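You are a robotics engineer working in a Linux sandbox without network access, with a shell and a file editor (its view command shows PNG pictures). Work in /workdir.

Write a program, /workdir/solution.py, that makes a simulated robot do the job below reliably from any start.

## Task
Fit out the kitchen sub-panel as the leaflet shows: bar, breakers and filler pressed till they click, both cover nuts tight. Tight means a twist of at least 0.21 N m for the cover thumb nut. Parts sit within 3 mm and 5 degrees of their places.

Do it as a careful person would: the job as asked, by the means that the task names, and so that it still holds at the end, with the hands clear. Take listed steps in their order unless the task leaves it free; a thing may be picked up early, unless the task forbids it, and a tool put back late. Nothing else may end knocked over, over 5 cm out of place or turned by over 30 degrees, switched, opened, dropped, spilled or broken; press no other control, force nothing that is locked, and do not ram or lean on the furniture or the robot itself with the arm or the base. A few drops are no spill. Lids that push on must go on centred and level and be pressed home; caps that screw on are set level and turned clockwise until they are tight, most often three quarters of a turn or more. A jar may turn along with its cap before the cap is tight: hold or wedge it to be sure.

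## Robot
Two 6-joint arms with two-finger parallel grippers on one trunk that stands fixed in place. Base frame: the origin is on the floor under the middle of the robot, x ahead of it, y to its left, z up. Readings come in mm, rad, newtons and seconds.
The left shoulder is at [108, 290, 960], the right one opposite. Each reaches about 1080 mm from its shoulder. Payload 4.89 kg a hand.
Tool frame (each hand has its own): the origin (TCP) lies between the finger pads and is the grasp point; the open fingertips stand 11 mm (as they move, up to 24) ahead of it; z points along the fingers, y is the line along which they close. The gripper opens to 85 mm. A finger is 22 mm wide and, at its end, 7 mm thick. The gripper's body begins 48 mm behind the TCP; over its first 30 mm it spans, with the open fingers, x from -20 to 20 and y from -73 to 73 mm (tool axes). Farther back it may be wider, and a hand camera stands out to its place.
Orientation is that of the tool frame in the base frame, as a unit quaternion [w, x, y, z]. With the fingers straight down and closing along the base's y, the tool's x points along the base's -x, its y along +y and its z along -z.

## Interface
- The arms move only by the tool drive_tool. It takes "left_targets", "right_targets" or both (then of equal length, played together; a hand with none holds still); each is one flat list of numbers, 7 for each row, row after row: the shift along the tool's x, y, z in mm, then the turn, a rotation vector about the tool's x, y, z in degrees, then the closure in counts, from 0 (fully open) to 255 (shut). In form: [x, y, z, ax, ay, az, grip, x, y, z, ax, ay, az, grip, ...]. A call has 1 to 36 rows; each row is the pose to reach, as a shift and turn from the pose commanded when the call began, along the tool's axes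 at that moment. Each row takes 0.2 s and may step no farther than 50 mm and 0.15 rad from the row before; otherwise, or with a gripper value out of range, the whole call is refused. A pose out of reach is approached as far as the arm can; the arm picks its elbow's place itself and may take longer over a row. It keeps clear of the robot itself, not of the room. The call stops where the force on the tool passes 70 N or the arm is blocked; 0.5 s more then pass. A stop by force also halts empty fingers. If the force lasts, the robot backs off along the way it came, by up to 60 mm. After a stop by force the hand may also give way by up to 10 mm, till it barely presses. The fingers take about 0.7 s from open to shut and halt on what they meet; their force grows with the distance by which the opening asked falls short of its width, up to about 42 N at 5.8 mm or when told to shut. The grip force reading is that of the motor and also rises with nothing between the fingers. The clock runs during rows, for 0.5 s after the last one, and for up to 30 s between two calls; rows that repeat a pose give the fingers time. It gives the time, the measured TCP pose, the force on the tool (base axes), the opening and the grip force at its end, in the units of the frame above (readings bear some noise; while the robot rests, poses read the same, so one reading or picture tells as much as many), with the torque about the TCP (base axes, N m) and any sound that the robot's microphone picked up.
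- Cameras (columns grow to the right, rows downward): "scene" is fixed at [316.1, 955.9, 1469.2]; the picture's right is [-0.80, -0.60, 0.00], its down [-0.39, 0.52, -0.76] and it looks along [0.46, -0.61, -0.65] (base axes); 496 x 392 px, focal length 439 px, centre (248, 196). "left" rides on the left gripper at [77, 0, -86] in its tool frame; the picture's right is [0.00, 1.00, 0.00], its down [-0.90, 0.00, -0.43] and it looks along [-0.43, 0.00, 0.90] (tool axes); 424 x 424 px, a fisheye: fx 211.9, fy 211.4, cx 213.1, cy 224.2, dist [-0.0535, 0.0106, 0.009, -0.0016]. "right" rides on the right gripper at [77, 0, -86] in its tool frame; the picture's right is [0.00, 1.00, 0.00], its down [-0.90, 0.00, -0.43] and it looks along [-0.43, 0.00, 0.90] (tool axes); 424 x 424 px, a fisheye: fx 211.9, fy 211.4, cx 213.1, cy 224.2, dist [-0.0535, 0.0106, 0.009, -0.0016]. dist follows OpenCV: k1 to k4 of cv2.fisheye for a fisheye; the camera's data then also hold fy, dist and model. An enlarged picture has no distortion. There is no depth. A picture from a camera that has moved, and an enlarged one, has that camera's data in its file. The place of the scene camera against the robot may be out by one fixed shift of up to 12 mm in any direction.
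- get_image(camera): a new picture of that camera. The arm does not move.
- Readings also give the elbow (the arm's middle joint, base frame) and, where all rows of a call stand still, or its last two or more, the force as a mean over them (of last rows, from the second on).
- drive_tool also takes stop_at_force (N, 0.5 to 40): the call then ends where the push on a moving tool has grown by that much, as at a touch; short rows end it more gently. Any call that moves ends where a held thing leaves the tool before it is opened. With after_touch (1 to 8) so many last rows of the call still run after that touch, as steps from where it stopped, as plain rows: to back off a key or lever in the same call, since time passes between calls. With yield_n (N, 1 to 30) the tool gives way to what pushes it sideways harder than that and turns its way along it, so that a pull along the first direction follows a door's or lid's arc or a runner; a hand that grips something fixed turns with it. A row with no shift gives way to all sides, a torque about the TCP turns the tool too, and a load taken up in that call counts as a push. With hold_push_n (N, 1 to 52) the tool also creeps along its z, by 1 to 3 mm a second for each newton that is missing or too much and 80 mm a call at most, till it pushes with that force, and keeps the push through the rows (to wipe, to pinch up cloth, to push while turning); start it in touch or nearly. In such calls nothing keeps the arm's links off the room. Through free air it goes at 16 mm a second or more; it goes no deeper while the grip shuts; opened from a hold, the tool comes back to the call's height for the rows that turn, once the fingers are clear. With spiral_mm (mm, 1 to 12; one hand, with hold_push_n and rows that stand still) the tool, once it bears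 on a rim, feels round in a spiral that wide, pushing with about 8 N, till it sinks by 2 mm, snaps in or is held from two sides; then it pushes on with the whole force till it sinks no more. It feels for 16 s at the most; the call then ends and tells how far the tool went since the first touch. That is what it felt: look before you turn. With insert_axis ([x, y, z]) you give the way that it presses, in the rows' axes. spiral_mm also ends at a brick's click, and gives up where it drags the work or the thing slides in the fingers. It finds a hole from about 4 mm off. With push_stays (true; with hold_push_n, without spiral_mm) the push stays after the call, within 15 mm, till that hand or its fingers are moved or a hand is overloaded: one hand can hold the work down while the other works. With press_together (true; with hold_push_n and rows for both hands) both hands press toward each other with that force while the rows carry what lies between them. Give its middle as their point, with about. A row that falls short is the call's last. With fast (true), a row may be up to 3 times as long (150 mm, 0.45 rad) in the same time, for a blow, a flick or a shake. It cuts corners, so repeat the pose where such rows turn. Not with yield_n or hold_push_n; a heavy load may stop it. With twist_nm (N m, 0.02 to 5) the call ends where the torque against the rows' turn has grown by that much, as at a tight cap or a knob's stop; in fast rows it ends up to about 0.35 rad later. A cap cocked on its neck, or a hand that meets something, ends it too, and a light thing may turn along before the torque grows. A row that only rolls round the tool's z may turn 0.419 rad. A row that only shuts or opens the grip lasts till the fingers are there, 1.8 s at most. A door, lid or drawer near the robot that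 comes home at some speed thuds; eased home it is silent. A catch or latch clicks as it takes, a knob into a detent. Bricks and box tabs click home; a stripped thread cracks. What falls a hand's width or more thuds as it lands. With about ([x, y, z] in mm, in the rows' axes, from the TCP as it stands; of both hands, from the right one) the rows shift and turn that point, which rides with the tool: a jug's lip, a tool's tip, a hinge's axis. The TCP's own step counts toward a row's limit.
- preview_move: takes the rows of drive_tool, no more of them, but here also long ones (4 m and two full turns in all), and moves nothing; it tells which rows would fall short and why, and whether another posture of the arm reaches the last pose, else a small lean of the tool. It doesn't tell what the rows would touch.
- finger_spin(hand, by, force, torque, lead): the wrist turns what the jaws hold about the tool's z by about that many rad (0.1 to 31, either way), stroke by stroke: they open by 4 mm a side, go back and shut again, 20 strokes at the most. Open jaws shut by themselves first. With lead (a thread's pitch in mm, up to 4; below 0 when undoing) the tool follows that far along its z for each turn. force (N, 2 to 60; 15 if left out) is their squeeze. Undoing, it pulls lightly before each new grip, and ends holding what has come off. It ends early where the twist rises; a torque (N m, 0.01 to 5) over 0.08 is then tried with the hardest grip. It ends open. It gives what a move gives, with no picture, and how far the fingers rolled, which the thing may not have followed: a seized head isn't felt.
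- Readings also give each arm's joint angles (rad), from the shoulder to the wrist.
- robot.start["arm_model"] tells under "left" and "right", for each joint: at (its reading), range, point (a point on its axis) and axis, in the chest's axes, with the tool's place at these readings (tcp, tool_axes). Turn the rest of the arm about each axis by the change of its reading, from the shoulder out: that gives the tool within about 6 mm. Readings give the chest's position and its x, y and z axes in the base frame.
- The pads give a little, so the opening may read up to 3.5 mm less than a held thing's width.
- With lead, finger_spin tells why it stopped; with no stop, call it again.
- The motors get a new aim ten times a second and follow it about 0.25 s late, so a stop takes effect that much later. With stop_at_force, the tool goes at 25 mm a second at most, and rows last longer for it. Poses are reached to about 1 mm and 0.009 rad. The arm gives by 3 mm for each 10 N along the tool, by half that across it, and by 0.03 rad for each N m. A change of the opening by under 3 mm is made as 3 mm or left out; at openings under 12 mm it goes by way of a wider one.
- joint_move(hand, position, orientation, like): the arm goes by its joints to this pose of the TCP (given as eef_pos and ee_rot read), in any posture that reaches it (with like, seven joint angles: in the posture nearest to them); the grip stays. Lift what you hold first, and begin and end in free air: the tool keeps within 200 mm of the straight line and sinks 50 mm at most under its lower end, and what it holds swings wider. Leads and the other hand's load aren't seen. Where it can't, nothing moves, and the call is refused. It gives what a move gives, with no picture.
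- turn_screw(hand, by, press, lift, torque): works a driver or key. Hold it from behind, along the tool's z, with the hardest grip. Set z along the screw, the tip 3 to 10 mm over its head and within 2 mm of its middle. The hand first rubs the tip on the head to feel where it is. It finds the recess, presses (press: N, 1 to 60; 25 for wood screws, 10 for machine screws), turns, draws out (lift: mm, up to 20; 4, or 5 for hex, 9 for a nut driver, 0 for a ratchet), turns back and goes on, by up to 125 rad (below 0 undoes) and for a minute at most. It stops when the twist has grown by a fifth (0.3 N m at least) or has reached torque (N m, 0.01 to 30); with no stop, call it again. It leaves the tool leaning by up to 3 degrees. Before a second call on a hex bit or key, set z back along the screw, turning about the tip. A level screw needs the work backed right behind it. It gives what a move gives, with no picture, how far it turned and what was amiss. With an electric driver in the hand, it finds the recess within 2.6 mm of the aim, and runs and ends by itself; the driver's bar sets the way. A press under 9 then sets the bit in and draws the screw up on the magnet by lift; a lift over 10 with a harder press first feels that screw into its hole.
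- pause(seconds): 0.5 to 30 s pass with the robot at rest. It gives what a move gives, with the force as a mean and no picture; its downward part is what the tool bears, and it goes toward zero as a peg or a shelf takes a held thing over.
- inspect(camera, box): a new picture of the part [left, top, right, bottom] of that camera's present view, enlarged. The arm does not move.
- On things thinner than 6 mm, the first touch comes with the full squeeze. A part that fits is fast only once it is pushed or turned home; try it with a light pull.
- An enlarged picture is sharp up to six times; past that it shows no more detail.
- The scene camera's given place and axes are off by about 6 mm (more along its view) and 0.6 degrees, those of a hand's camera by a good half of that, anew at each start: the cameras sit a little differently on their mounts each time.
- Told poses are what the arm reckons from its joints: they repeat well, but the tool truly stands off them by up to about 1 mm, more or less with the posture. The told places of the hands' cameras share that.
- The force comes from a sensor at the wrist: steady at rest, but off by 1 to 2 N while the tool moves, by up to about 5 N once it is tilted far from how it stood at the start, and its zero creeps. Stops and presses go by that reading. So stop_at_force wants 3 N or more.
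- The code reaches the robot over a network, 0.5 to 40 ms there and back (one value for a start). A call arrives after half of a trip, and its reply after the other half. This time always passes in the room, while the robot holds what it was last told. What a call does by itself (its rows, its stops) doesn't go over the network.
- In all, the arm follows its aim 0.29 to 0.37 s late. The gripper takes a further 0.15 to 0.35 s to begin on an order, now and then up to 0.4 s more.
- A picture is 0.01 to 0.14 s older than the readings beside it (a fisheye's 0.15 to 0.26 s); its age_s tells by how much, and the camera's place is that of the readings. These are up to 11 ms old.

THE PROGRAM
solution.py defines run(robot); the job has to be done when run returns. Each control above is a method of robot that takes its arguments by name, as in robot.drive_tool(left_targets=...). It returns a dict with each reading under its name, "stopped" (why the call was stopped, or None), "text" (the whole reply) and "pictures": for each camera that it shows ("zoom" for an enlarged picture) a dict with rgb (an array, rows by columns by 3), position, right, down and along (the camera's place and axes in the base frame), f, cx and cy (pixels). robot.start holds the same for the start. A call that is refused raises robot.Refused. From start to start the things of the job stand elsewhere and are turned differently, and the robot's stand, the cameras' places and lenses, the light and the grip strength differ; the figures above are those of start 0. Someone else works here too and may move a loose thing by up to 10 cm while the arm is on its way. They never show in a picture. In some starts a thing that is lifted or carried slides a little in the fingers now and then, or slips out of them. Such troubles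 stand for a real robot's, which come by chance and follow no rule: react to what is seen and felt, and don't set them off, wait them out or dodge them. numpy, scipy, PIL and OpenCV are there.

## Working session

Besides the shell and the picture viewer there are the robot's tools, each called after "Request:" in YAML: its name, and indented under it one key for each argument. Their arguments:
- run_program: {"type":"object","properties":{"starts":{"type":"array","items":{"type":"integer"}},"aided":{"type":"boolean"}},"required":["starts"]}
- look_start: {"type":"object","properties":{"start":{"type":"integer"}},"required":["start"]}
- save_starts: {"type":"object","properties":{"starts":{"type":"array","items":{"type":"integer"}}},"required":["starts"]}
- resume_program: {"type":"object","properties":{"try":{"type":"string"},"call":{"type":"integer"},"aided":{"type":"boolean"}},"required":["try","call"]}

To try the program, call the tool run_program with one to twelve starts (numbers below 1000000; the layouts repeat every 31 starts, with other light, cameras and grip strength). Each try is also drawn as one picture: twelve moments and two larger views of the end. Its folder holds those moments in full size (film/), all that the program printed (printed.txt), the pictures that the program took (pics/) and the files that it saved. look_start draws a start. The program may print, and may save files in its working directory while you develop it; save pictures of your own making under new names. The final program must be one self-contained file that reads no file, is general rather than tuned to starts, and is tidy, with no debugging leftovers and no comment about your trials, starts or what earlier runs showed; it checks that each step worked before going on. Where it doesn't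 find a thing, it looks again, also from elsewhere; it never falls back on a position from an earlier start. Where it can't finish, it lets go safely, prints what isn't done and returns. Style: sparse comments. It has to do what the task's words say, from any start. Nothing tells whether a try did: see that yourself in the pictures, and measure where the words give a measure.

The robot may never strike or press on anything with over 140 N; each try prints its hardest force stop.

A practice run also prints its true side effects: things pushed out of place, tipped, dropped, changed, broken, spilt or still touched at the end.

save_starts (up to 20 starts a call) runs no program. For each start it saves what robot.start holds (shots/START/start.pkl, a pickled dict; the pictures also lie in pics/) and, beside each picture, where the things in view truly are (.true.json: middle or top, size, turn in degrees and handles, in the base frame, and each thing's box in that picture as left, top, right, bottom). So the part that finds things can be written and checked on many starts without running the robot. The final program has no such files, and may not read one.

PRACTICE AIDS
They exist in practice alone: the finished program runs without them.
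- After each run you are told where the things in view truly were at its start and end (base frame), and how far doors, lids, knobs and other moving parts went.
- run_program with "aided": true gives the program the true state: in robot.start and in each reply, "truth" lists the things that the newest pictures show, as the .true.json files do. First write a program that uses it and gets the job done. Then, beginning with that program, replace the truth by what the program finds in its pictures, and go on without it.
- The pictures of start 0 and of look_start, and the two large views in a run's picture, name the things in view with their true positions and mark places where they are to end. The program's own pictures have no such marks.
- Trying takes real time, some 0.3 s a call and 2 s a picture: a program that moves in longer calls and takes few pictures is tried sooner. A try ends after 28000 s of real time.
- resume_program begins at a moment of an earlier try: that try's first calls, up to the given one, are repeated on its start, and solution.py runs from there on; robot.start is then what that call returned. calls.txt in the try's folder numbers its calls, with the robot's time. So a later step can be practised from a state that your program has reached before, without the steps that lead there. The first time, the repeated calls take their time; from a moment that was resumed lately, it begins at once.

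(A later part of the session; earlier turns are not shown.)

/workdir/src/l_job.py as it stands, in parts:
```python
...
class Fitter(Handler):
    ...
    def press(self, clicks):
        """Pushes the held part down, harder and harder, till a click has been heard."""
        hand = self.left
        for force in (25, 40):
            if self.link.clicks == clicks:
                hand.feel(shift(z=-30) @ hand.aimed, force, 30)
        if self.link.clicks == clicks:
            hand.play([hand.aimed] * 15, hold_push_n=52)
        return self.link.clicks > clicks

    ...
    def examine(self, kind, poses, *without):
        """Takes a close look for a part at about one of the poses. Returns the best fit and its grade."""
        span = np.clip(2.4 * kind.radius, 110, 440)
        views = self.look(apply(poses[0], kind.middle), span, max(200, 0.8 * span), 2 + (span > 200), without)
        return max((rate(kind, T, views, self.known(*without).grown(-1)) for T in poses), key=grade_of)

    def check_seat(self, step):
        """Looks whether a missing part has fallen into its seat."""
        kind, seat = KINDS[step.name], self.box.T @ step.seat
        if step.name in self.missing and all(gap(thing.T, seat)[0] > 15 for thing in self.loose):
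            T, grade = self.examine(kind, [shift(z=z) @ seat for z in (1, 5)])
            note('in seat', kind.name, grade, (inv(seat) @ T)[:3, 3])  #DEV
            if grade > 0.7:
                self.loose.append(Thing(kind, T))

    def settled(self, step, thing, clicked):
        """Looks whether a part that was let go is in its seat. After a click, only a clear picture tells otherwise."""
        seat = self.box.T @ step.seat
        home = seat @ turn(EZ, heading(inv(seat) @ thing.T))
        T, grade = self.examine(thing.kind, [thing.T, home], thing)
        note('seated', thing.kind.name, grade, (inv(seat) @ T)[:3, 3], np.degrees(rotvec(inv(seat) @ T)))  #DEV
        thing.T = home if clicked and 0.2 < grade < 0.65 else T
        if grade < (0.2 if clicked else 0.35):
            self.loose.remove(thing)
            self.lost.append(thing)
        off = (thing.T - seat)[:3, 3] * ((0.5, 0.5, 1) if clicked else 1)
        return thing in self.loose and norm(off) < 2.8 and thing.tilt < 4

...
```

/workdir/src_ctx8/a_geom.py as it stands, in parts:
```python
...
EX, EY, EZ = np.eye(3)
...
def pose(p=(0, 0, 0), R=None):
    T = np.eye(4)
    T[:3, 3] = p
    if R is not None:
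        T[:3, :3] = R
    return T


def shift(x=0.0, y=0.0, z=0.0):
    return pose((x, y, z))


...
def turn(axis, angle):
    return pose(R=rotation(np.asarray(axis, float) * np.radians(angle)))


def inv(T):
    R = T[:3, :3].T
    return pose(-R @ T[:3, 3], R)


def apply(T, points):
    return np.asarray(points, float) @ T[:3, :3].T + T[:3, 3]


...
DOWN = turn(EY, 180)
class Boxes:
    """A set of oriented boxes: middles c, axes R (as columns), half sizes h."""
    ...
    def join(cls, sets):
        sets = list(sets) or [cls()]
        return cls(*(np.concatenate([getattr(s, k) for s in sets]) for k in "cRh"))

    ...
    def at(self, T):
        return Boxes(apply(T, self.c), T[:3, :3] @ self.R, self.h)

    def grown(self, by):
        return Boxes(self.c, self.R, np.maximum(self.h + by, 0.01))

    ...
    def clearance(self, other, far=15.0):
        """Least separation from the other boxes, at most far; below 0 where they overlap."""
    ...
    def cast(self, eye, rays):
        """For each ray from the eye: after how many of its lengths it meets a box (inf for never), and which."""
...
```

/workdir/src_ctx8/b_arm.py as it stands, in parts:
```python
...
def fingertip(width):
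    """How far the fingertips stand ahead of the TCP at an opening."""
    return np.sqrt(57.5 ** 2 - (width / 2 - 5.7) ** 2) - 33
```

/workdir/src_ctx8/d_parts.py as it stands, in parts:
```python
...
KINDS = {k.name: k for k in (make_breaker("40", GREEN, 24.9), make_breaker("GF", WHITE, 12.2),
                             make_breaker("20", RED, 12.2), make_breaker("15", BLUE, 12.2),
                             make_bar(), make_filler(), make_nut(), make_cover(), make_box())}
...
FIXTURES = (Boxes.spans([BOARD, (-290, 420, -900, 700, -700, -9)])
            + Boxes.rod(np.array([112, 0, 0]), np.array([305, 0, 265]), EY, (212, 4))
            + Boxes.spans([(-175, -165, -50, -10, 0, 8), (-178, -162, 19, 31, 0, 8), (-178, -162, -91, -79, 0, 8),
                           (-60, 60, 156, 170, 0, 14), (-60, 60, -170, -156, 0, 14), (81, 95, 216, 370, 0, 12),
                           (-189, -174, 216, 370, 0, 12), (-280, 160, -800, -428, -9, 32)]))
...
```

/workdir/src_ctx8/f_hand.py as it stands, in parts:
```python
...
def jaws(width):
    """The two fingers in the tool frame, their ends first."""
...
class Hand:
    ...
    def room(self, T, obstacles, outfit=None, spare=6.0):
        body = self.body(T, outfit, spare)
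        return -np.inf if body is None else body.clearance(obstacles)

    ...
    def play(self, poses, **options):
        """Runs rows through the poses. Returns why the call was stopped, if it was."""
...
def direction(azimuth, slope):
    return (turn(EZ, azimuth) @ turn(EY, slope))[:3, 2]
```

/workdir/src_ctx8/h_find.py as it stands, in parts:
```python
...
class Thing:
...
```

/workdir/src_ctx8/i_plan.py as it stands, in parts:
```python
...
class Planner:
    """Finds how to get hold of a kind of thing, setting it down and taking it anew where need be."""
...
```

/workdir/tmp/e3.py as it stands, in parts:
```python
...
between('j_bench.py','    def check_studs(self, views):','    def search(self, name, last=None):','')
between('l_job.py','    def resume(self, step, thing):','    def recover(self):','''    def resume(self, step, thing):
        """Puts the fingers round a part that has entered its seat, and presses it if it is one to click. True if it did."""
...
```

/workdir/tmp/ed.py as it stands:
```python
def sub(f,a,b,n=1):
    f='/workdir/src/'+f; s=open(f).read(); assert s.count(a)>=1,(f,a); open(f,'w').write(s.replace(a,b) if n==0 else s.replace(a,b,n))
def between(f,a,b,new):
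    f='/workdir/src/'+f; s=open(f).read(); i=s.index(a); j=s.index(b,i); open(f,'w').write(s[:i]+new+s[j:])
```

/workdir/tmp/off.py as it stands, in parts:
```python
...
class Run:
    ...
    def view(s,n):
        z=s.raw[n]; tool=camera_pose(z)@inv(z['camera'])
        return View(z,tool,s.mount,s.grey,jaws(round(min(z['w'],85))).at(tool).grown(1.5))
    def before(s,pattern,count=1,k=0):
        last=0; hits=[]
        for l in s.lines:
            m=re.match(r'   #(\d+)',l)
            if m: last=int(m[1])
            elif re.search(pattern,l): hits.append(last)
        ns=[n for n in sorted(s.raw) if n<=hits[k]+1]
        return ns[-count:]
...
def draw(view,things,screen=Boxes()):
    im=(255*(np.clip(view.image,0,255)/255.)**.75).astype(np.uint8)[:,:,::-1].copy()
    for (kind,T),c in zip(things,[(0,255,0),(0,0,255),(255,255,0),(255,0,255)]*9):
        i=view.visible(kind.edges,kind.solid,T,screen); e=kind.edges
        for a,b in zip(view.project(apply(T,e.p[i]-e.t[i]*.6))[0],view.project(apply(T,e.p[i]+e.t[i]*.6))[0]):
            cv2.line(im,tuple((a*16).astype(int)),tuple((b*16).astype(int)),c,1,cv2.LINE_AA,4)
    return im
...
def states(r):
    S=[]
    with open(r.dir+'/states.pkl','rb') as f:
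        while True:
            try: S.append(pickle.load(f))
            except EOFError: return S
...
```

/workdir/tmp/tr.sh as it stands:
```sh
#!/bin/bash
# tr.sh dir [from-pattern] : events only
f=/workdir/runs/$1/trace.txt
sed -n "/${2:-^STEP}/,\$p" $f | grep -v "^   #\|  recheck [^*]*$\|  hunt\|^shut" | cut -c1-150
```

```bash
cd /workdir && tmp/tr.sh 031_start117 "STEP right thumb" | head -40; tmp/tr.sh 031_start118 "STEP filler" | head -90;  cat src/i_plan.py
```

```text
STEP right thumb nut
  recheck nut 0.89 4.47 2.12 *
TROUBLE there is no way to take the nut
  box [-0.09 -0.45 -0.  ] -0.04 0.88
  recheck nut 0.92 0.62 2.62 *
TROUBLE there is no way to take the nut
  box [-0.05 -0.55 -0.  ] 0.08 0.88
  recheck nut 0.94 20.77 179.87 *
TROUBLE there is no way to take the nut
  box [-0.1  -0.47 -0.  ] 0.01 0.82
  recheck nut 0.87 20.99 179.52 *
TROUBLE there is no way to take the nut
  box [-0.   -0.47 -0.  ] 0.01 0.87
  recheck nut 0.93 0.50 5.15 *
TROUBLE there is no way to take the nut
  box [-0.05 -0.32 -0.  ] -0.04 0.88
  recheck nut 0.91 0.18 5.94 *
TROUBLE there is no way to take the nut
  box [-0.16 -0.45 -0.  ] 0.03 0.82
  recheck nut 0.91 0.64 2.76 *
TROUBLE there is no way to take the nut
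  box [-0.18 -0.25 -0.  ] -0.01 0.87
  recheck nut 0.90 21.01 179.53 *
TROUBLE there is no way to take the nut
  box [-0.08 -0.48 -0.  ] 0.08 0.87
  recheck nut 0.88 0.56 1.61 *
TROUBLE there is no way to take the nut
  box [ 0.07 -0.49 -0.  ] -0.10 0.85
  recheck nut 0.87 20.74 179.77 *
TROUBLE there is no way to take the nut
STEP filler plate
  recheck filler 0.84 0.30 0.94 *
MOVE filler [-126.56   61.61   12.1 ] tilt 90.00 w 16.00 30 slope 45.00  [-100. -325.   15.] 0.00
  hover 0.83 0.29 0.27
  sight filler 0.00 [ 0. -0.  0.]
  watch 0.00
TROUBLE a part slipped out of the left hand
  box [ 0.1   0.53 -0.  ] 0.21 0.78
in seat filler 0.45 [1.33 0.1  3.79]
found filler [-130.26 -309.39   12.1 ] 90.00
  recheck filler 0.91 0.46 0.26 *
MOVE filler [-130.42 -309.43   12.1 ] tilt 90.00 w 16.00 30 slope 45.00  [-100. -325.   15.] 0.00
  hover 0.80 0.86 0.20
  sight filler 0.75 [ 0.27 -0.04 -0.04]
  watch 0.75
  recheck filler 0.86 0.72 0.71 *
MOVE filler [-100.43 -325.5    15.  ] tilt 0.00 w 16 30 slope 0.00 
  hover 0.76 0.42 0.14
  sight filler 0.73 [-0.22 -0.03  1.12]
DROP filler plate 16 20 {}
TROUBLE a part slipped out of the left hand
  box [ 0.22  0.46 -0.  ] 0.27 0.77
in seat filler 0.43 [ 0.72 -0.08  6.27]
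found filler [-34.5  -37.2   79.94] 50.04
  recheck filler 0.92 0.38 0.43 *
MOVE filler [-34.32 -36.95  79.7 ] tilt 49.99 w 16.00 24 slope 26.55  [-100. -325.   15.] 0.00
  hover 0.77 0.44 0.30
  sight filler 0.48 [ 0.1  -0.   -0.21]
  watch 0.32
SLIDE filler 0.55 [ 1.52 -0.01 -1.71] 0.00 down [-0.5   0.    0.87]
  recheck filler 0.87 1.23 0.33 *
MOVE filler [-101.03 -325.48   15.  ] tilt 0.00 w 16 30 slope 0.00 
  hover 0.79 0.24 0.07
  sight filler 0.68 [-0.37 -0.02  1.48]
DROP filler plate 15 20 {}
TROUBLE a part slipped out of the left hand
  box [ 0.04  0.49 -0.  ] 0.22 0.75
in seat filler 0.51 [1.3  0.09 5.25]
found filler [ -80.84 -279.54   15.  ] 0.00
  recheck filler 0.88 0.34 0.53 *
MOVE filler [ -80.52 -279.33   15.  ] tilt 0.00 w 16 30 slope 0.00 
  hover 0.74 0.39 0.19
  sight filler 0.61 [-0.62 -0.03  1.32]
DROP filler plate 13 17 {}
TROUBLE a part slipped out of the left hand
  box [ 0.01  0.6  -0.  ] 0.11 0.78
in seat filler 0.77 [-0.07 -0.4   0.81]
seated filler 0.75 [ 0.07 -0.26 -0.27] [-1.21  1.04 -0.52]
STEP left thumb nut
  recheck nut 0.81 0.82 1.29 *
MOVE nut [  56.26 -354.8     8.  ] tilt 0.00 w 26.80 40 slope 7.50  [-100. -325.    8.] 0.00
  hover 0.84 0.44 0.05
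  sight nut 0.64 [ 0.72 -0.04 -0.6 ]
  watch 0.72
  recheck nut 0.80 0.42 3.87 *
MOVE nut [ -99.52 -325.54    8.  ] tilt 0.00 w 26.80 40 slope 0.00 
  hover 0.81 0.51 0.14
  sight nut 0.69 [ 0.65 -0.04 -0.52]
  watch 0.61
landed [0.14 0.37 5.6 ] [ 0.   -0.35 -0.23] for [-0. -0. -0.]
twist 0.37 0.23 0.41 27.50
seated nut 0.76 [ 0.34 -0.42 -1.84] [-0.59 -0.63 -3.15]
STEP right thumb nut
  recheck nut 0.86 0.48 1.78 *
MOVE nut [ 154.31 -257.58    8.  ] tilt 0.00 w 26.80 40 slope 30.00  [-100. -325.    8.] 0.00
  hover 0.85 0.94 0.01
  sight nut 0.51 [ 1.34 -0.03  0.02]
TROUBLE a part slipped out of the left hand
  box [ 0.69  0.55 -0.  ] 0.15 0.84
in seat nut 0.13 [-2.14  1.37  5.82]
found nut [ 144.35 -270.02   10.61] 41.98
  recheck nut 0.86 0.80 2.09 *
MOVE nut [ 143.86 -269.46   10.82] tilt 41.42 w 26.80 40 slope 26.42  [-100. -325.    8.] 0.00
  hover 0.88 0.80 0.23
  sight nut 0.77 [ 1.3  -0.03 -0.67]
  watch 0.72
  recheck nut 0.81 0.35 121.19 *
MOVE nut [ -99.73 -325.08    8.  ] tilt 0.00 w 26.80 40 slope 0.00 
  hover 0.91 0.41 0.05
  sight nut 0.72 [ 0.19 -0.04 -0.16]
  watch 0.78
landed [0.47 0.04 5.6 ] [-0.06  0.1   0.23] for [-0. -0. -0.]
twist 0.05 -0.23 -0.06 0.13 0.12 0.29 0.40 25.80
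seated nut 0.73 [ 0.84 -0.71 -0.66] [ -2.94  -0.39 151.18]
from h_find import *  #DEV
# ---------------------------------------------------------------- planning grasps

STEEPEST = 62
LEANS = [turn(axis, sign * angle) for angle in (20, 35, 50, 70, 90) for axis in (EY, EX) for sign in (1, -1)]


@functools.lru_cache(maxsize=None)
def pinch_grasps(kind):
    """The ways in which the pads can lie on a kind's faces, in groups of one orientation, the firmest first."""
    groups = []
    for axis, span in kind.pinches:
        s, closing = np.reshape(span, (3, 2)).astype(float), np.eye(3)[axis]
        width = s[axis, 1] - s[axis, 0]
        s[axis] = s[axis].mean()
        face = np.array(list(itertools.product(*(np.arange(lo + 0.5, hi + 0.01) if hi > lo else [lo] for lo, hi in s))))
        fingers = jaws(int(width) + 4).at(shift(z=-fingertip(int(width) + 4)))
        for angle in np.arange(0, 360, 7.5 if kind.name == "nut" else 15):
            z = turn(closing, angle)[:3, (axis + 2) % 3]
            A, group = frame(s.mean(1), z, cross(closing, z)), []
            x, _, depth = apply(inv(A), face).T
            for u, tip in itertools.product(np.linspace(-1, 1, 7 + 8 * (x.max() > 40)) * max(x.max() - 7, 4),
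                                            depth.min() + np.r_[6:19:1.5, 20:36:3]):
                under = (np.abs(x - u) < 11) & (depth < tip)
                if (under.sum() > min(130, 0.45 * len(face)) and tip < depth.max() + 6
                        and fingers.at(A @ shift(u, 0, tip)).clearance(kind.solid) > 1.4):
                    merit = min(under.sum() / min(280, len(face)), 1) - norm(face[under].mean(0) - kind.middle) / 100
                    group.append((merit - abs(u) / 1000, A @ shift(u, 0, tip - fingertip(width))))
            group.sort(key=lambda pair: -pair[0])
            for spin, flip in itertools.product(range(0, 180, 20) if kind.name == "nut" else [0], (0, 180)):
                S, F = turn(EZ, spin), turn(EZ, flip)
                groups.append([Grasp(S @ G @ F, width, merit) for merit, G in group])
    return [group for group in groups if group]


def slope(T):
    return angle_between(T[:3, 2], -EZ)


def levelled(kind, T):
    """The pose turned about its middle into the nearest one that it can rest in."""
    up = max((T[:3, :3] @ rest[2, :3] for rest in kind.rests), key=lambda v: v[2])
    return nudge(T, np.r_[0, 0, 0, unit(cross(up, EZ)) * np.radians(angle_between(up, EZ))], apply(T, kind.middle))


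class Access:
    """How a hand gets at a thing: the grasp, the opening, and the shift that takes it into free air."""

    def __init__(self, thing, grasp, opening, away):
        self.thing, self.grasp, self.opening, self.away = thing, grasp, opening, away
        self.T = thing.T @ grasp.G


class Planner:
    """Finds how to get hold of a kind of thing, setting it down and taking it anew where need be."""

    def __init__(self, hand, kind, board, others, margin):
        self.hand, self.kind, self.board = hand, kind, board
        self.ground, self.others = FIXTURES[:2].at(board), others.grown(margin)
        self.obstacles, self.solved = self.ground + self.others, {}

    def access(self, thing, grasp):
        key = thing, grasp.G.tobytes()
        if key not in self.solved:
            self.solved[key] = self.approach(thing, grasp)
        return self.solved[key]

    def approach(self, thing, grasp):
        T, hand = thing.T @ grasp.G, self.hand
        if jaws(int(grasp.width)).at(T).clearance(self.obstacles, 2) < 1 or hand.room(T, self.obstacles, hand.palm) < 5:
            return None
        if hand.tries(T) > 1:
            return None
        around, solid = self.obstacles + thing.solid, thing.solid
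        tight = min(solid.clearance(self.others), 0) - 0.5
        for extra, way in itertools.product((20, 14, 10) if grasp.rough else (14, 8), (EZ, unit(EZ + hand.inward(T) / 2), -T[:3, 2])):
            opening, found = int(min(grasp.width + extra, 85)), None
            for distance in range(0, 170, 10):
                move = pose(way * distance)
                empty, load = jaws(opening).at(move @ T).clearance(around), solid.at(move).clearance(self.others)
                if empty < 1 or load < tight or hand.room(move @ T, self.obstacles, hand.palm, 3) < 5:
                    break
                if distance >= 30 and min(empty, load) > 11:
                    found = Access(thing, grasp, opening, way * distance)
                    if solid.at(move).clearance(CLUTTER.at(self.board)) > 8:
                        break
            if found:
                return found
        return None

    def accesses(self, thing, groups, sag=None, rest=None):
        """The grasps that work, the better ones first.

        With sag they are rough ones, made as if the thing were turned by it. With rest they also suit setting it down so.
        """
        poses = [thing.T @ (np.eye(4) if sag is None else sag)] + ([] if rest is None else [self.kind.resting(rest)])
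        rated = [(group[0].merit - sum((a / 70) ** 2 for a in slopes), group) for group in groups
                 for slopes in [[slope(P @ group[0].G) for P in poses]] if max(slopes) < STEEPEST]
        for _, group in sorted(rated, key=lambda pair: -pair[0]):
            if self.hand.room(poses[0] @ group[0].G, self.obstacles, self.hand.palm, -20) < -25:
                continue
            tips = jaws(int(group[0].width))[:4]
            grasps = (g if sag is None else Grasp(sag @ g.G, g.width, g.merit, True) for g in group
                      if rest is None or tips.at(poses[1] @ g.G).corners()[:, 2].min() > 1.2)
            yield from itertools.islice(filter(None, (self.access(thing, g) for g in grasps)), 2)

    def direct(self, thing):
        """An access that leads to fitting the thing without setting it down again."""
        for grasp in sorted(self.kind.holds, key=lambda g: (abs(g.G[1, 3]), -(thing.T @ g.G @ DOWN)[0, 0])):
            found = slope(thing.T @ grasp.G) < 25 and self.access(thing, grasp)
            if found:
                return found
        if self.kind.name == "bar":
            groups = [group for group in pinch_grasps(self.kind) if abs(group[0].G[1, 2]) < 0.55]
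            return next((found for sag in self.sags(thing) for found in self.accesses(thing, groups, sag)), None)
        return None

    def spots(self):
        """Roomy places on the board within easy reach."""
        rated, mark = [], Boxes.spans([(-1, 1, -1, 1, 4, 30)])
        if self.kind.name == "cover":
            return [self.board @ shift(x, y) for y in (293, 280, -280) for x in (-46, -20, -60)]
        for x, y in itertools.product(range(-180, 100, 10), range(-370, 400, 15)):
            P = self.board @ shift(x, y)
            if norm((P[:3, 3] - self.hand.arm.base)[:2]) < 870:
                room = min(mark.at(P).clearance(self.others, 70), x - BOARD[0] - 5, y - BOARD[2] - 5)
                rated.append((room + 0.05 * min(x, -100), P))
        chosen = []
        for room, P in sorted(rated, key=lambda pair: -pair[0]):
            if room > 5 and len(chosen) < 10 and all(gap(P, other)[0] > 40 for other in chosen):
                chosen.append(P)
        return chosen

    def places(self, rest):
        """The thing at the spots where it has room, each with the spot's rank."""
        for (rank, P), yaw in itertools.product(enumerate(self.spots), range(0, 360, 30)):
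            thing = Thing(self.kind, P @ self.kind.resting(rest, yaw))
            corners = apply(inv(self.board), thing.solid.corners())
            if thing.solid.clearance(self.others) > 4 and np.all(corners[:, :2] > (BOARD[0] + 8, BOARD[2] + 8)):
                yield rank, thing

    def setting_down(self, places, grasp):
        """Accesses to the places, first those that are roomy and have the hand point away from the shoulder."""
        def awkward(place):
            T = place[1].T @ grasp.G
            return 0.3 * place[0] + T[:3, 2] @ self.hand.inward(T) - 0.1 * (T @ DOWN)[0, 0]

        return filter(None, (self.access(thing, grasp) for _, thing in sorted(places, key=awkward)))

    def sags(self, thing):
        yield None
        flat = inv(thing.T) @ levelled(self.kind, thing.T)
        if gap(flat, np.eye(4))[1] > 8:
            yield flat
        if self.kind.name == "bar":
            yield from (flat @ shift(z=10) @ turn(EY, roll) @ shift(z=-10) for roll in (-6, 6, -12, 12, -24, 24))

    def transfer(self, thing, depth, rests=None):
        """Where to take and where to leave a thing so that it can be fitted after so many transfers (any, for 0)."""
        kind = self.kind
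        rests = rests or kind.rests[:1 if depth == 1 else None]
        if kind.name == "nut":
            rests = [rest @ turn(EZ, spin) for rest in rests for spin in range(0, 180 if abs(rest[2, 2]) < 1 - 1e-6 else 1, 20)]
        for sag, rest in itertools.product(self.sags(thing), rests):
            settle, places, leads_on = np.eye(4) if sag is None else sag, None, {}
            for take in itertools.islice(self.accesses(thing, pinch_grasps(kind), sag, rest), 16):
                places = list(self.places(rest @ inv(settle))) if places is None else places
                for leave in self.setting_down([p for p in places if leads_on.get(p[1], True)], take.grasp):
                    if depth and leave.thing not in leads_on:
                        lying = Thing(kind, leave.thing.T @ settle)
                        leads_on[leave.thing] = self.direct(lying) if depth == 1 else self.transfer(lying, depth - 1)
                    if leads_on.get(leave.thing, True):
                        return take, leave
        return None

    def manages(self, thing):
        return bool(self.direct(thing) or self.transfer(thing, 0))

    def dragging(self, thing):
        """A tool pose that has the shut fingertips on a thing's top, and the shift to draw it by."""
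        solid, outfit = thing.solid, jaws(0) + self.hand.palm
        above, tight = thing.middle + 100 * EZ, min(solid.clearance(self.others), 0) - 1
        top = pose(above - EZ * min(solid.cast(above, -EZ[None])[0][0], 100))
        touches = [top @ turn(direction(azimuth, 90), lean) @ turn(EZ, yaw) @ DOWN @ shift(z=-fingertip(0))
                   for lean in (0, 15, 30) for azimuth in range(0, 360 if lean else 1, 45) for yaw in range(-90, 270, 30)]
        touches = [T for T in touches if self.hand.room(T, self.obstacles, outfit) > 1.5]
        fallback = None
        for distance, azimuth in itertools.product((25, 50, 12, 80), range(0, 360, 30)):
            way = [pose(direction(azimuth, 90) * distance * share) for share in (1, 0.75, 0.5, 0.25)]
            moved = Thing(self.kind, way[0] @ thing.T)
            before, after = apply(inv(self.board), [thing.middle, moved.middle])[:, 0]
            if after > min(before, BOARD[0] + 30) and all(solid.at(move).clearance(self.others) > tight for move in way):
                touch = next((T for T in touches if self.hand.room(way[0] @ T, self.obstacles, outfit) > 1.5), None)
                if touch is not None and self.manages(moved):
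                    return touch, way[0]
                fallback = fallback or (touch is not None and (touch, way[0]))
        if not fallback:
            raise Trouble(f"there is no way to take the {self.kind.name}")
        return fallback
```

```bash
cd /workdir/tmp && cat > t4.py <<'EOF'
from off import *
r=Run('031_start117')
S=[s for s in states(r) if s['tag'][0]=='plan']
s=S[-1]
print(s['tag'],s['loose'])
hand=r.hand()
name,T=s['loose'][0]; thing=Thing(KINDS[name],T)
print(apply(inv(r.box),thing.middle), (inv(r.box)@T)[:3,2])
others=FIXTURES[2:].at(r.box)+KINDS['box'].solid.at(s['box'])+Boxes.join(KINDS[a].solid.at(T) for a,T in s['fitted'])
p=Planner(hand,thing.kind,r.box,others,.5)
solid, outfit = thing.solid, jaws(0) + hand.palm
above, tight = thing.middle + 100 * EZ, min(solid.clearance(p.others), 0) - 1
top = pose(above - EZ * min(solid.cast(above, -EZ[None])[0][0], 100))
print(tight, apply(inv(r.box),top[:3,3]))
out=[]
for lean in (0,10,15,20,30):
  for az in range(0,360 if lean else 1,45):
    for yaw in range(-90,270,15):
        T=top @ turn(direction(az, 90), lean) @ turn(EZ, yaw) @ DOWN @ shift(z=-fingertip(0))
        out.append((hand.room(T,p.obstacles,outfit),hand.room(T,p.obstacles,outfit,-20),lean,az,yaw))
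out.sort(reverse=True); print(out[:8]); out.sort(key=lambda o:-o[1]); print(out[:8])
ns=r.before('^TROUBLE there is no',2,-1)
cv2.imwrite('m.png',np.hstack([draw(r.view(n),[(thing.kind,thing.T)],p.others.grown(-1)) for n in ns]+[draw(r.view(n),[]) for n in ns]))
EOF
python3 t4.py
```

```text
('plan', 'nut', [0]) [('nut', array([[-4.45830764e-03, -1.77538182e-02, -9.99832449e-01,
         9.57720896e+02],
       [-9.99990061e-01,  1.23729262e-04,  4.45681341e-03,
         2.36323943e+02],
       [ 4.45830764e-05,  9.99842381e-01, -1.77541933e-02,
         7.69881788e+02],
       [ 0.00000000e+00,  0.00000000e+00,  0.00000000e+00,
         1.00000000e+00]]))]
[ 104.28698742 -121.11091791   15.13975441] [-0.9998309  -0.00479194 -0.01775419]
-1.5907895731033896 [ 104.28698742 -121.11091791   28.1418037 ]
[(np.float64(-4.594817573895477), np.float64(-4.594817573895477), 0, 0, 0), (np.float64(-4.644126301068722), np.float64(-4.644126301068722), 10, 180, 0), (np.float64(-4.671256251978341), np.float64(-4.671256251978341), 15, 180, 0), (np.float64(-6.428180244227553), np.float64(-6.428180244227553), 20, 180, 0), (np.float64(-6.629279181498561), np.float64(-6.629279181498561), 0, 0, -15), (np.float64(-6.629279181498564), np.float64(-6.629279181498564), 0, 0, 165), (np.float64(-6.702568985342373), np.float64(-6.702568985342373), 10, 180, 195), (np.float64(-6.702568985342374), np.float64(-6.702568985342374), 10, 180, 15)]
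[(-inf, np.float64(-3.3777239863815396), 10, 135, 0), (-inf, np.float64(-4.505275615034733), 20, 0, 0), (-inf, np.float64(-4.527372448766117), 15, 0, 0), (-inf, np.float64(-4.549441913736592), 10, 0, 180), (-inf, np.float64(-4.549441913736599), 10, 0, 0), (np.float64(-4.594817573895477), np.float64(-4.594817573895477), 0, 0, 0), (-inf, np.float64(-4.594817573895477), 0, 0, 180), (-inf, np.float64(-4.644126301068707), 10, 180, 180)]
```

View /workdir/tmp/m.png

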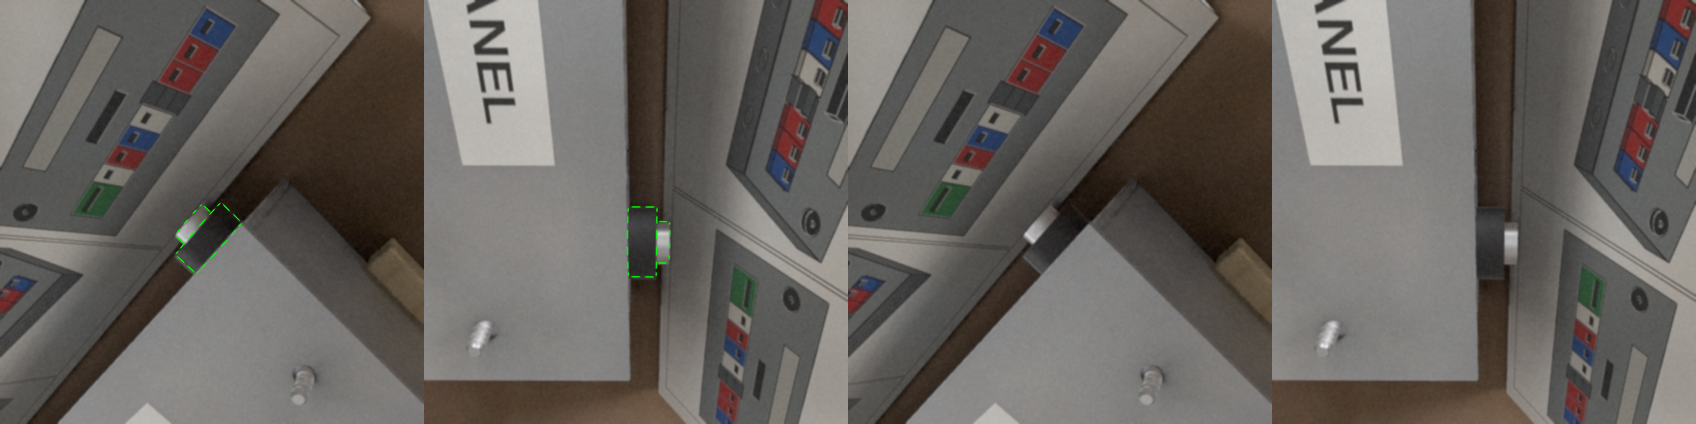

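```bash
cd /workdir/tmp && cat > e4.py <<'EOF'
from ed import *
sub('l_job.py','''            T, grade = self.examine(kind, [shift(z=z) @ seat for z in (1, 5)])''','''            T, grade = self.examine(kind, [shift(z=step.sunk / 2) @ seat])''')
sub('l_job.py','''self.examine(thing.kind, [thing.T, home], thing)''','''self.examine(thing.kind, [home] if clicked else [thing.T, home], thing)''')
sub('l_job.py','''        if self.link.clicks == clicks:
            hand.play([hand.aimed] * 15, hold_push_n=52)
''','''        if STATE.get('hard'): clicks = self.link.clicks  #DEV
        if self.link.clicks == clicks:
            for force in (52, 2):
                hand.play([hand.aimed] * 15, hold_push_n=force)
        if STATE.get('hard'): return True  #DEV
''')
EOF
python3 e4.py; cd ..; cat > tmp/meddle.json <<'EOF'
{"120": {"state": {"only": ["40 breaker", "slot 3", "cover", "filler"], "hard": 1}},
 "121": {"p": 0.0001, "n": 1, "land": 1.0, "steps": ["breaker"], "state": {"only": ["breaker"]}}}
EOF
python3 tmp/build.py dev
```

```text
2185 lines
```

Request:
run_program:
  starts: [120,121]

```text
start 120: the program ran to its end; ended at 589 s after 246 calls; force stops 0; side effects: none; picture: runs/032_start120/film.png
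truly, at the start (base frame, mm): sub-panel box middle [907.0, 352.0, 791.0], turned -90.0 degrees; sub-panel cover middle [860.0, 645.0, 780.0], turned 0.0 degrees; forty amp breaker middle [858.0, -3.0, 788.0], turned -90.0 degrees; ground fault breaker middle [713.0, 195.0, 766.0], turned 42.0 degrees; twenty amp breaker middle [737.0, 33.0, 766.0], turned 109.0 degrees; fifteen amp breaker middle [858.0, 72.0, 788.0], turned -90.0 degrees; ground fault breaker middle [857.0, 152.0, 788.0], turned -90.0 degrees; twenty amp breaker middle [753.0, 89.0, 788.0], turned -90.0 degrees; twenty amp breaker middle [701.0, -29.0, 766.0], turned -179.0 degrees; fifteen amp breaker middle [962.0, 137.0, 788.0], turned -90.0 degrees; neutral bar middle [735.0, 354.0, 768.0], turned 139.0 degrees; cover thumb nut middle [963.0, 62.0, 762.0], turned -90.0 degrees; filler plate middle [702.0, 504.0, 766.0], turned -106.0 degrees; cover thumb nut middle [963.0, -3.0, 762.0], turned -90.0 degrees
truly, at the end (base frame, mm): sub-panel box middle [907.0, 352.0, 791.0], turned -90.0 degrees; sub-panel cover middle [908.0, 351.0, 826.0], turned -90.0 degrees; forty amp breaker middle [874.0, 453.0, 801.0], turned -90.0 degrees; ground fault breaker middle [713.0, 195.0, 766.0], turned 42.0 degrees; twenty amp breaker middle [738.0, 33.0, 766.0], turned 105.0 degrees; fifteen amp breaker middle [858.0, 72.0, 788.0], turned -90.0 degrees; ground fault breaker middle [874.0, 415.0, 801.0], turned -90.0 degrees; twenty amp breaker middle [753.0, 89.0, 788.0], turned -90.0 degrees; twenty amp breaker middle [701.0, -29.0, 766.0], turned 171.0 degrees; fifteen amp breaker middle [963.0, 137.0, 788.0], turned -90.0 degrees; neutral bar middle [735.0, 354.0, 768.0], turned 139.0 degrees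; cover thumb nut middle [963.0, 62.0, 762.0], turned -90.0 degrees; filler plate middle [875.0, 313.0, 821.0], turned -90.0 degrees; cover thumb nut middle [963.0, -3.0, 762.0], turned -90.0 degrees; panel layout board middle [950.0, 352.0, 755.0], turned -90.0 degrees; sub-panel leaflet middle [1113.0, 352.0, 887.0], turned -90.0 degrees
414 s: the fingers did not close on the part

start 121: the program ran to its end; ended at 1149 s after 495 calls; force stops 0; side effects: none; picture: runs/032_start121/film.png
truly, at the start (base frame, mm): sub-panel box middle [857.0, 369.0, 791.0], turned -92.0 degrees; sub-panel cover middle [822.0, 663.0, 780.0], turned -2.0 degrees; forty amp breaker middle [793.0, 16.0, 788.0], turned -92.0 degrees; ground fault breaker middle [632.0, 177.0, 766.0], turned 128.0 degrees; twenty amp breaker middle [690.0, 55.0, 788.0], turned -92.0 degrees; fifteen amp breaker middle [796.0, 91.0, 788.0], turned -92.0 degrees; ground fault breaker middle [800.0, 171.0, 788.0], turned -92.0 degrees; twenty amp breaker middle [650.0, 106.0, 766.0], turned 94.0 degrees; twenty amp breaker middle [688.0, -2.0, 788.0], turned -92.0 degrees; fifteen amp breaker middle [904.0, 152.0, 788.0], turned -92.0 degrees; neutral bar middle [663.0, 328.0, 765.0], turned -51.0 degrees; cover thumb nut middle [901.0, 77.0, 762.0], turned -92.0 degrees; filler plate middle [727.0, 430.0, 766.0], turned -157.0 degrees; cover thumb nut middle [898.0, 12.0, 762.0], turned -92.0 degrees
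truly, at the end (base frame, mm): sub-panel box middle [858.0, 369.0, 791.0], turned -92.0 degrees; sub-panel cover middle [822.0, 663.0, 780.0], turned -2.0 degrees; forty amp breaker middle [829.0, 471.0, 801.0], turned -93.0 degrees; ground fault breaker middle [824.0, 357.0, 801.0], turned -92.0 degrees; twenty amp breaker middle [826.0, 408.0, 801.0], turned -92.0 degrees; fifteen amp breaker middle [825.0, 383.0, 801.0], turned -92.0 degrees; ground fault breaker middle [827.0, 433.0, 801.0], turned -92.0 degrees; twenty amp breaker middle [821.0, 281.0, 801.0], turned -92.0 degrees; twenty amp breaker middle [822.0, 306.0, 801.0], turned -92.0 degrees; fifteen amp breaker middle [820.0, 256.0, 801.0], turned -92.0 degrees; neutral bar middle [663.0, 328.0, 765.0], turned -51.0 degrees; cover thumb nut middle [901.0, 77.0, 762.0], turned -92.0 degrees; filler plate middle [727.0, 430.0, 766.0], turned -169.0 degrees; cover thumb nut middle [899.0, 12.0, 762.0], turned -92.0 degrees; panel layout board middle [900.0, 367.0, 755.0], turned -92.0 degrees; sub-panel leaflet middle [1063.0, 361.0, 887.0], turned -92.0 degrees
194 s: a part slipped out of the left hand
308 s: a part slipped out of the left hand
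418 s: a part slipped out of the left hand
530 s: a part slipped out of the left hand
694 s: a part slipped out of the left hand
810 s: a part slipped out of the left hand
976 s: a part slipped out of the left hand
1079 s: a part slipped out of the left hand
```

```bash
cd /workdir && grep -h -B1 -A5 "hold_push_n': 52" runs/032_start120/trace.txt | cut -c1-170; grep -n -B14 -A12 "TROUBLE" runs/032_start120/trace.txt | cut -c1-170; grep "in seat\|^seated" runs/032_start121/trace.txt
```

```text
   #77 drive l32 t199 {'stop_at_force': 25} [874.4, 453.6, 834.3] F [-2.0, -1.1, -0.3] w 44.10 52.50 STOP stopped in row 15 (left hand): force got ['heard: snap']
   #78 drive l15 t203 {'hold_push_n': 52} [874.5, 453.6, 834.0] F [-13.7, -1.2, 49.8] w 44.10 53.30  
   #79 drive l15 t206 {'hold_push_n': 2} [874.4, 453.6, 834.0] F [-0.8, -0.2, 0.1] w 44.10 52.60  
   #80 drive l1 t208  [874.5, 453.7, 833.1] F [-0.1, 0.0, 0.7] w 56.20 0.00  
   #81 drive l5 t209  [874.4, 453.5, 847.1] F [0.5, 0.1, 0.1] w 56.20 0.10  
   #82 drive l9 t212  [874.0, 453.3, 923.6] F [0.3, 0.1, -0.4] w 56.20 0.00  
   #83 drive l1 t213  [874.0, 453.3, 923.6] F [0.1, 0.3, -0.3] w 85.10 0.10  
--
   #109 drive l32 t276 {'stop_at_force': 25} [874.7, 415.1, 840.6] F [-3.2, -1.0, 0.7] w 44.10 52.50 STOP stopped in row 14 (left hand): force got ['heard: snap']
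   #110 drive l15 t279 {'hold_push_n': 52} [874.8, 415.3, 835.1] F [-12.6, -0.6, 49.7] w 44.10 53.20  
   #111 drive l15 t283 {'hold_push_n': 2} [874.7, 415.3, 835.1] F [-1.0, -0.2, 2.4] w 44.10 52.70  
   #112 drive l1 t284  [875.1, 415.4, 834.0] F [0.2, 0.1, -0.1] w 55.90 0.00  
   #113 drive l5 t286  [874.8, 415.5, 848.2] F [-0.1, 0.2, -0.3] w 55.90 0.10  
   #114 drive l9 t288  [874.7, 415.5, 923.9] F [0.2, 0.1, -0.1] w 55.90 0.00  
   #115 drive l1 t290  [875.6, 415.8, 923.8] F [-0.2, 0.2, 0.0] w 85.10 0.00  
--
   #235 drive l32 t564 {'stop_at_force': 40} [875.3, 313.7, 845.1] F [0.4, -0.2, 3.1] w 16.00 53.40 STOP stopped in row 25 (left hand): force got ['heard: snap']
   #236 drive l15 t568 {'hold_push_n': 52} [875.3, 313.6, 845.0] F [-12.6, 1.1, 52.0] w 16.00 53.20  
   #237 drive l15 t571 {'hold_push_n': 2} [875.1, 313.6, 845.1] F [-0.8, -0.5, 0.4] w 16.00 54.00  
   #238 drive l1 t573  [875.4, 313.6, 843.7] F [0.1, -0.4, 0.0] w 27.70 0.00  
   #239 drive l5 t574  [874.7, 313.3, 858.3] F [0.2, 0.2, -0.2] w 27.70 0.10  
   #240 drive l8 t576  [874.7, 313.2, 923.7] F [-0.1, -0.2, -0.2] w 27.70 0.00  
   #241 drive l1 t578  [874.7, 313.2, 923.7] F [-0.1, -0.1, -0.3] w 85.10 0.10  
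171-   #161 drive l18 t391  [698.6, 504.9, 911.8] F [0.4, 0.4, 0.3] w 85.10 0.10  
172-  recheck filler 0.87 0.55 0.96 *
173-MOVE filler [-204.24  154.05   12.1 ] tilt 90.00 w 16.00 30 slope 45.00  [-90. 245.  15.] 0.00
174-   #163 drive l31 t398  [678.7, 511.3, 871.6] F [0.5, -0.1, 0.9] w 85.10 0.10  
175-  hover 0.83 0.08 0.38
176-   #165 drive l1 t400  [678.6, 511.3, 871.6] F [0.5, 0.2, 0.9] w 30.40 0.00  
177-   #166 drive l24 t406 {'stop_at_force': 6} [678.7, 511.6, 781.0] F [0.6, 0.0, 1.4] w 30.40 0.00  
178-   #167 drive l1 t407  [678.6, 511.6, 781.0] F [0.5, 0.2, 1.6] w 26.20 0.00  
179-   #168 drive l1 t408  [678.6, 511.6, 781.0] F [0.7, 0.0, 1.4] w 22.40 0.10  
180-   #169 drive l1 t409  [678.6, 511.7, 781.0] F [0.7, 0.0, 1.6] w 18.20 0.10  
181-   #170 drive l1 t410  [678.6, 511.7, 781.0] F [0.4, -0.1, 1.7] w 0.00 38.40  
182-shut 0.00 16.00
183-   #171 drive l1 t412  [678.6, 511.6, 781.0] F [0.3, 0.2, 1.4] w 30.00 0.00  
184-   #172 drive l10 t414  [678.8, 511.4, 871.3] F [0.3, 0.0, 1.2] w 30.00 0.10  
185:TROUBLE the fingers did not close on the part
186-   #173 drive l7 t416  [679.1, 511.6, 924.1] F [0.3, 0.0, 1.0] w 30.00 0.10  
187-   #174 drive l17 t421  [917.7, 532.2, 917.1] F [0.3, -0.5, 0.5] w 30.00 0.10  
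188-   #176 drive l21 t426  [955.1, 488.7, 931.4] F [-0.1, 0.5, -0.1] w 30.00 0.00  
189-   #178 drive l16 t430  [936.1, 306.1, 896.7] F [0.5, -0.4, 0.8] w 30.00 0.10  
190-   #180 drive l14 t433  [922.8, 233.8, 927.4] F [0.1, 0.2, 0.1] w 30.00 0.00  
191-  box [ 0.47  0.2  -0.  ] 0.01 0.80
192-   #182 drive l1 t435  [922.8, 233.8, 927.3] F [-0.2, 0.5, 0.0] w 85.10 0.00  
193-   #183 drive l16 t439  [699.1, 505.1, 911.2] F [0.7, 0.2, 0.3] w 85.10 0.00  
194-   #185 drive l18 t443  [760.3, 565.6, 885.0] F [0.0, -0.6, -0.1] w 85.10 0.00  
195-  recheck filler 0.01 4.66 12.81 *
196-   #187 drive l17 t449  [713.7, 594.6, 985.8] F [0.4, -0.1, 0.7] w 85.10 0.00  
197-   #189 drive l17 t453  [799.5, 444.8, 973.4] F [-0.2, 0.1, -0.1] w 85.10 0.10  
in seat 40 0.80 [0.49 0.53 1.91]
seated 40 0.83 [ 0.58 -0.13  0.7 ] [-0.09 -0.34 -0.32]
in seat GF 0.77 [0.92 0.02 1.71]
seated GF 0.77 [ 0.96 -0.16  0.8 ] [-0.02 -0.57 -0.06]
in seat 20 0.76 [ 1.44 -0.24  1.29]
seated 20 0.78 [0.75 0.11 0.82] [-0.15 -0.57  0.23]
in seat 15 0.75 [0.71 0.21 1.84]
seated 15 0.72 [0.66 0.08 0.22] [-0.05 -0.48 -0.01]
in seat GF 0.76 [0.81 0.31 1.94]
seated GF 0.76 [1.04 0.22 0.74] [ 0.14 -0.97  0.44]
in seat 20 0.79 [0.99 0.24 2.3 ]
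seated 20 0.81 [0.89 0.39 0.49] [ 0.44 -0.82 -0.14]
in seat 20 0.79 [0.61 0.25 1.96]
seated 20 0.79 [1.1  0.28 0.83] [ 0.08 -1.09  0.14]
in seat 15 0.73 [ 1.29 -0.    0.62]
seated 15 0.72 [0.91 0.06 0.74] [ 0.11 -0.9  -0.25]
```

```bash
cd /workdir && cat src/e_view.py; sed -n '/^STEP GF breaker in slot 3/,/^STEP cover/p' runs/032_start120/trace.txt | grep -v "^   #"
```

```text
from d_parts import *  #DEV
# ---------------------------------------------------------------- pictures

def chroma(image):
    """Red against blue, and green against both."""
    r, g, b = np.moveaxis(image / (image.sum(-1, keepdims=True) + 20), -1, 0)
    return np.stack([r - b, 1.5 * g - 0.75 * (r + b)], -1)


def ramp(value, zero, one):
    return np.clip((value - zero) / (one - zero), 0, 1)


def camera_pose(picture):
    u, _, w = np.linalg.svd(np.column_stack([picture[k] for k in ("right", "down", "along")]))
    return pose(picture["position"], u @ w)


class View:
    """An enlarged picture of a hand camera, taken with the tool at a pose.

    mount (the camera's correction) and grey (how it shows a grey as dark as the board) are shared by all its views.
    screen holds the fingers.
    """

    def __init__(self, picture, tool, mount, grey, screen):
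        self.told, self.tool = camera_pose(picture), tool
        self.mount, self.grey, self.screen = mount, grey, screen
        self.f, self.centre = picture["f"], np.array([picture["cx"], picture["cy"]]) - 0.5
        self.image = cv2.GaussianBlur(np.asarray(picture["rgb"], np.float32), (0, 0), 0.7)
        self.size = np.array(self.image.shape[1::-1])

    @property
    def T(self):
        return self.told @ self.mount

    def project(self, points):
        q = apply(inv(self.T), points)
        depth = np.maximum(q[..., 2], 1e-3)
        return self.centre + self.f * q[..., :2] / depth[..., None], depth

    def inside(self, uv, border=2):
        return (uv[..., 0] > border) & (uv[..., 1] > border) & \
            (uv[..., 0] < self.size[0] - 1 - border) & (uv[..., 1] < self.size[1] - 1 - border)

    def shows(self, points, screen):
        return np.all(self.inside(self.project(points)[0], 10) & ~(self.screen + screen).hide(self.T[:3, 3], points))

    def rays(self, uv):
        d = (np.asarray(uv, float) - self.centre) / self.f
        return unit(np.concatenate([d, np.ones(d.shape[:-1] + (1,))], -1)) @ self.T[:3, :3].T

    def sample(self, image, uv):
        flat = uv.reshape(len(uv), -1, 2).astype(np.float32)
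        got = cv2.remap(image, flat, None, cv2.INTER_LINEAR, borderMode=cv2.BORDER_REPLICATE)
        return got.reshape(uv.shape[:-1] + image.shape[2:])

    def tones(self):
        """How much each pixel looks like each tone, from 0 to 255. The brown board nearby tells how bright the light is."""
        image = cv2.GaussianBlur(self.image, (0, 0), 0.8) * (40 / self.grey).astype(np.float32)
        (warm, green), level = np.moveaxis(chroma(image), 2, 0), image.mean(2)
        neutral, board = ramp(np.hypot(warm, green), 0.11, 0.05), (warm > 0.1) & (np.abs(green) < 0.08)
        lit, share = (cv2.blur(a * board, tuple(self.size // 3)) + 0.1 for a in (level / 40, np.ones_like(level)))
        light = lit / share
        tones = {GREY: neutral, WHITE: neutral * ramp(level / np.minimum(light, 1), 62, 100),
                 DARK: neutral * ramp(level / np.maximum(light, 1), 130, 80), GREEN: ramp(green, 0.06, 0.16),
                 RED: ramp(-green, 0.1, 0.2) * ramp(warm, 0.1, 0.25), BLUE: ramp(-warm, 0.1, 0.2)}
        return (255 * np.array([tones[t] for t in sorted(tones)])).astype(np.uint8)

    def cues(self):
        """Brightness and hue, on a scale on which their contrasts compare."""
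        image = cv2.GaussianBlur(self.image, (0, 0), 1.0) * (40 / self.grey).astype(np.float32)
        return np.dstack([np.log(image.mean(2) + 15), 2.5 * chroma(image)])

    def contours(self):
        """For eight directions, each pixel's distance to the next edge that runs that way, in quarter pixels."""
        dx, dy = (cv2.Sobel(self.cues(), -1, *d) * 125 for d in ((1, 0), (0, 1)))
        best = (dx * dx + dy * dy).argmax(2)[..., None]
        dx, dy = (np.take_along_axis(d, best, 2)[..., 0] for d in (dx, dy))
        edge = cv2.Canny(dx.astype(np.int16), dy.astype(np.int16), 24, 48, L2gradient=True) > 0
        way = np.arctan2(dx, -dy) * 8 / np.pi
        far = [cv2.distanceTransform(1 - (edge & (np.abs((way - k + 4) % 8 - 4) < 1)).astype(np.uint8), cv2.DIST_L2, 3)
               for k in range(8)]
        return np.minimum(4 * np.array(far), 255).astype(np.uint8)

    def pixels(self, uv):
        """Rows and columns next to picture points."""
        return tuple(np.clip(uv[..., k] + 0.5, 0, self.size[k] - 1).astype(np.intp) for k in (1, 0))

    def visible(self, edges, solid, T, screen):
        eye = apply(inv(T), self.T[:3, 3])
        to_eye = unit(eye - edges.p)
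        a, b = (to_eye * edges.n).sum(1), (to_eye * edges.m).sum(1)
        facing = np.where(edges.rim, a * b < 0, np.maximum(a, b) > 0.12)
        facing &= np.abs((to_eye * unit(edges.t)).sum(1)) < 0.95
        i = np.nonzero(facing & self.inside(self.project(apply(T, edges.p))[0], 5))[0]
        near = edges.p[i] + 1.2 * to_eye[i]
        i = i[~solid.grown(-0.3).hide(eye, near)]
        return i[~(self.screen + screen).hide(self.T[:3, 3], apply(T, edges.p[i]))]

    def match(self, edges, i, T, reach):
        """Finds the picture's edge next to each piece.

        Returns the normals of the planes through the eye and the edges found, and weights (0 where there is none).
        """
        X, span = apply(T, edges.p[i]), edges.t[i] @ T[:3, :3].T
        (uv, depth), (end, _) = self.project(X), self.project(X + span)
        along = end - uv
        across = unit(along)[:, ::-1] * (1, -1)
        scale = self.f / depth
        step = np.clip(reach * scale / 8, 0.5, 1.5)
        offsets = np.arange(-11, 12) * step[:, None]
        grid = (uv[:, None, None] + offsets[:, :, None, None] * across[:, None, None]
                + np.linspace(-0.75, 0.75, 5)[:, None] * along[:, None, None])
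        profile = self.sample(self.image, grid).mean(2)
        slope = (profile[:, 2:] - profile[:, :-2]) / (2 * step[:, None, None])
        level = profile[:, 1:-1].mean(2) + 25
        hue = slope - profile[:, 1:-1] * (slope.mean(2) / level)[..., None]
        strength = np.sqrt((slope ** 2).mean(2) + 3 * (hue ** 2).mean(2))
        a, b, c = strength[:, :-2], strength[:, 1:-1], strength[:, 2:]
        peak = (b >= a) & (b > c) & (b / level[:, 1:-1] > 0.012) & (b > 0.9)
        side = np.sign(np.round(((self.project(X + edges.light[i] @ T[:3, :3].T)[0] - uv) * across).sum(1), 6))
        peak &= side[:, None] * slope[:, 1:-1].mean(2) >= 0
        place = offsets[:, 2:-2] + step[:, None] * 0.5 * (a - c) / np.minimum(a - 2 * b + c, -1e-6)
        sure = np.minimum(b / level[:, 1:-1] / 0.06, 1)
        sigma = np.maximum(reach * scale, 2.0)[:, None] * 0.6
        merit = np.where(peak, (sure + 0.15 * b / (b.max(1, keepdims=True) + 1e-6))
                         * np.exp(-0.5 * (place / sigma) ** 2), 0)
        k = (np.arange(len(i)), merit.argmax(1))
        found = uv + np.where(merit[k] > 0, place[k], 0)[:, None] * across
        plane = unit(np.cross(self.rays(found), self.rays(found + unit(along))))
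        weight = np.where(merit[k] > 0.01, sure[k], 0) * np.clip(norm(along, axis=1) / 3, 0.3, 1)
        return plane, weight


def nudge(T, step, centre):
    """The pose shifted by step[:3] and turned by step[3:] (rad) about a centre."""
    R = rotation(step[3:])
    return pose(centre + step[:3] + R @ (T[:3, 3] - centre), R @ T[:3, :3])


STEP GF breaker in slot 3
  recheck GF 0.91 0.43 0.51 *
MOVE GF [ -50.   -199.84   34.5 ] tilt 0.00 w 44 58 slope 0.00 
  hover 0.93 0.55 0.10
shut 44.10 44
  sight GF 0.92 [-0.18  0.    0.37]
  watch 0.38
SLIDE GF 0.90 [ 0.03 -0.01  5.73] 0.00 down [-0.  0.  1.]
  box [-0.22 -0.08  0.  ] -0.01 0.78
landed [ 0.81 -0.07  1.18] [-0.08  0.   -0.3 ] for [-0. -0. -0.]
seated GF 0.74 [-0.12  0.26  0.62] [-0.03  0.31 -0.02]
STEP cover
```

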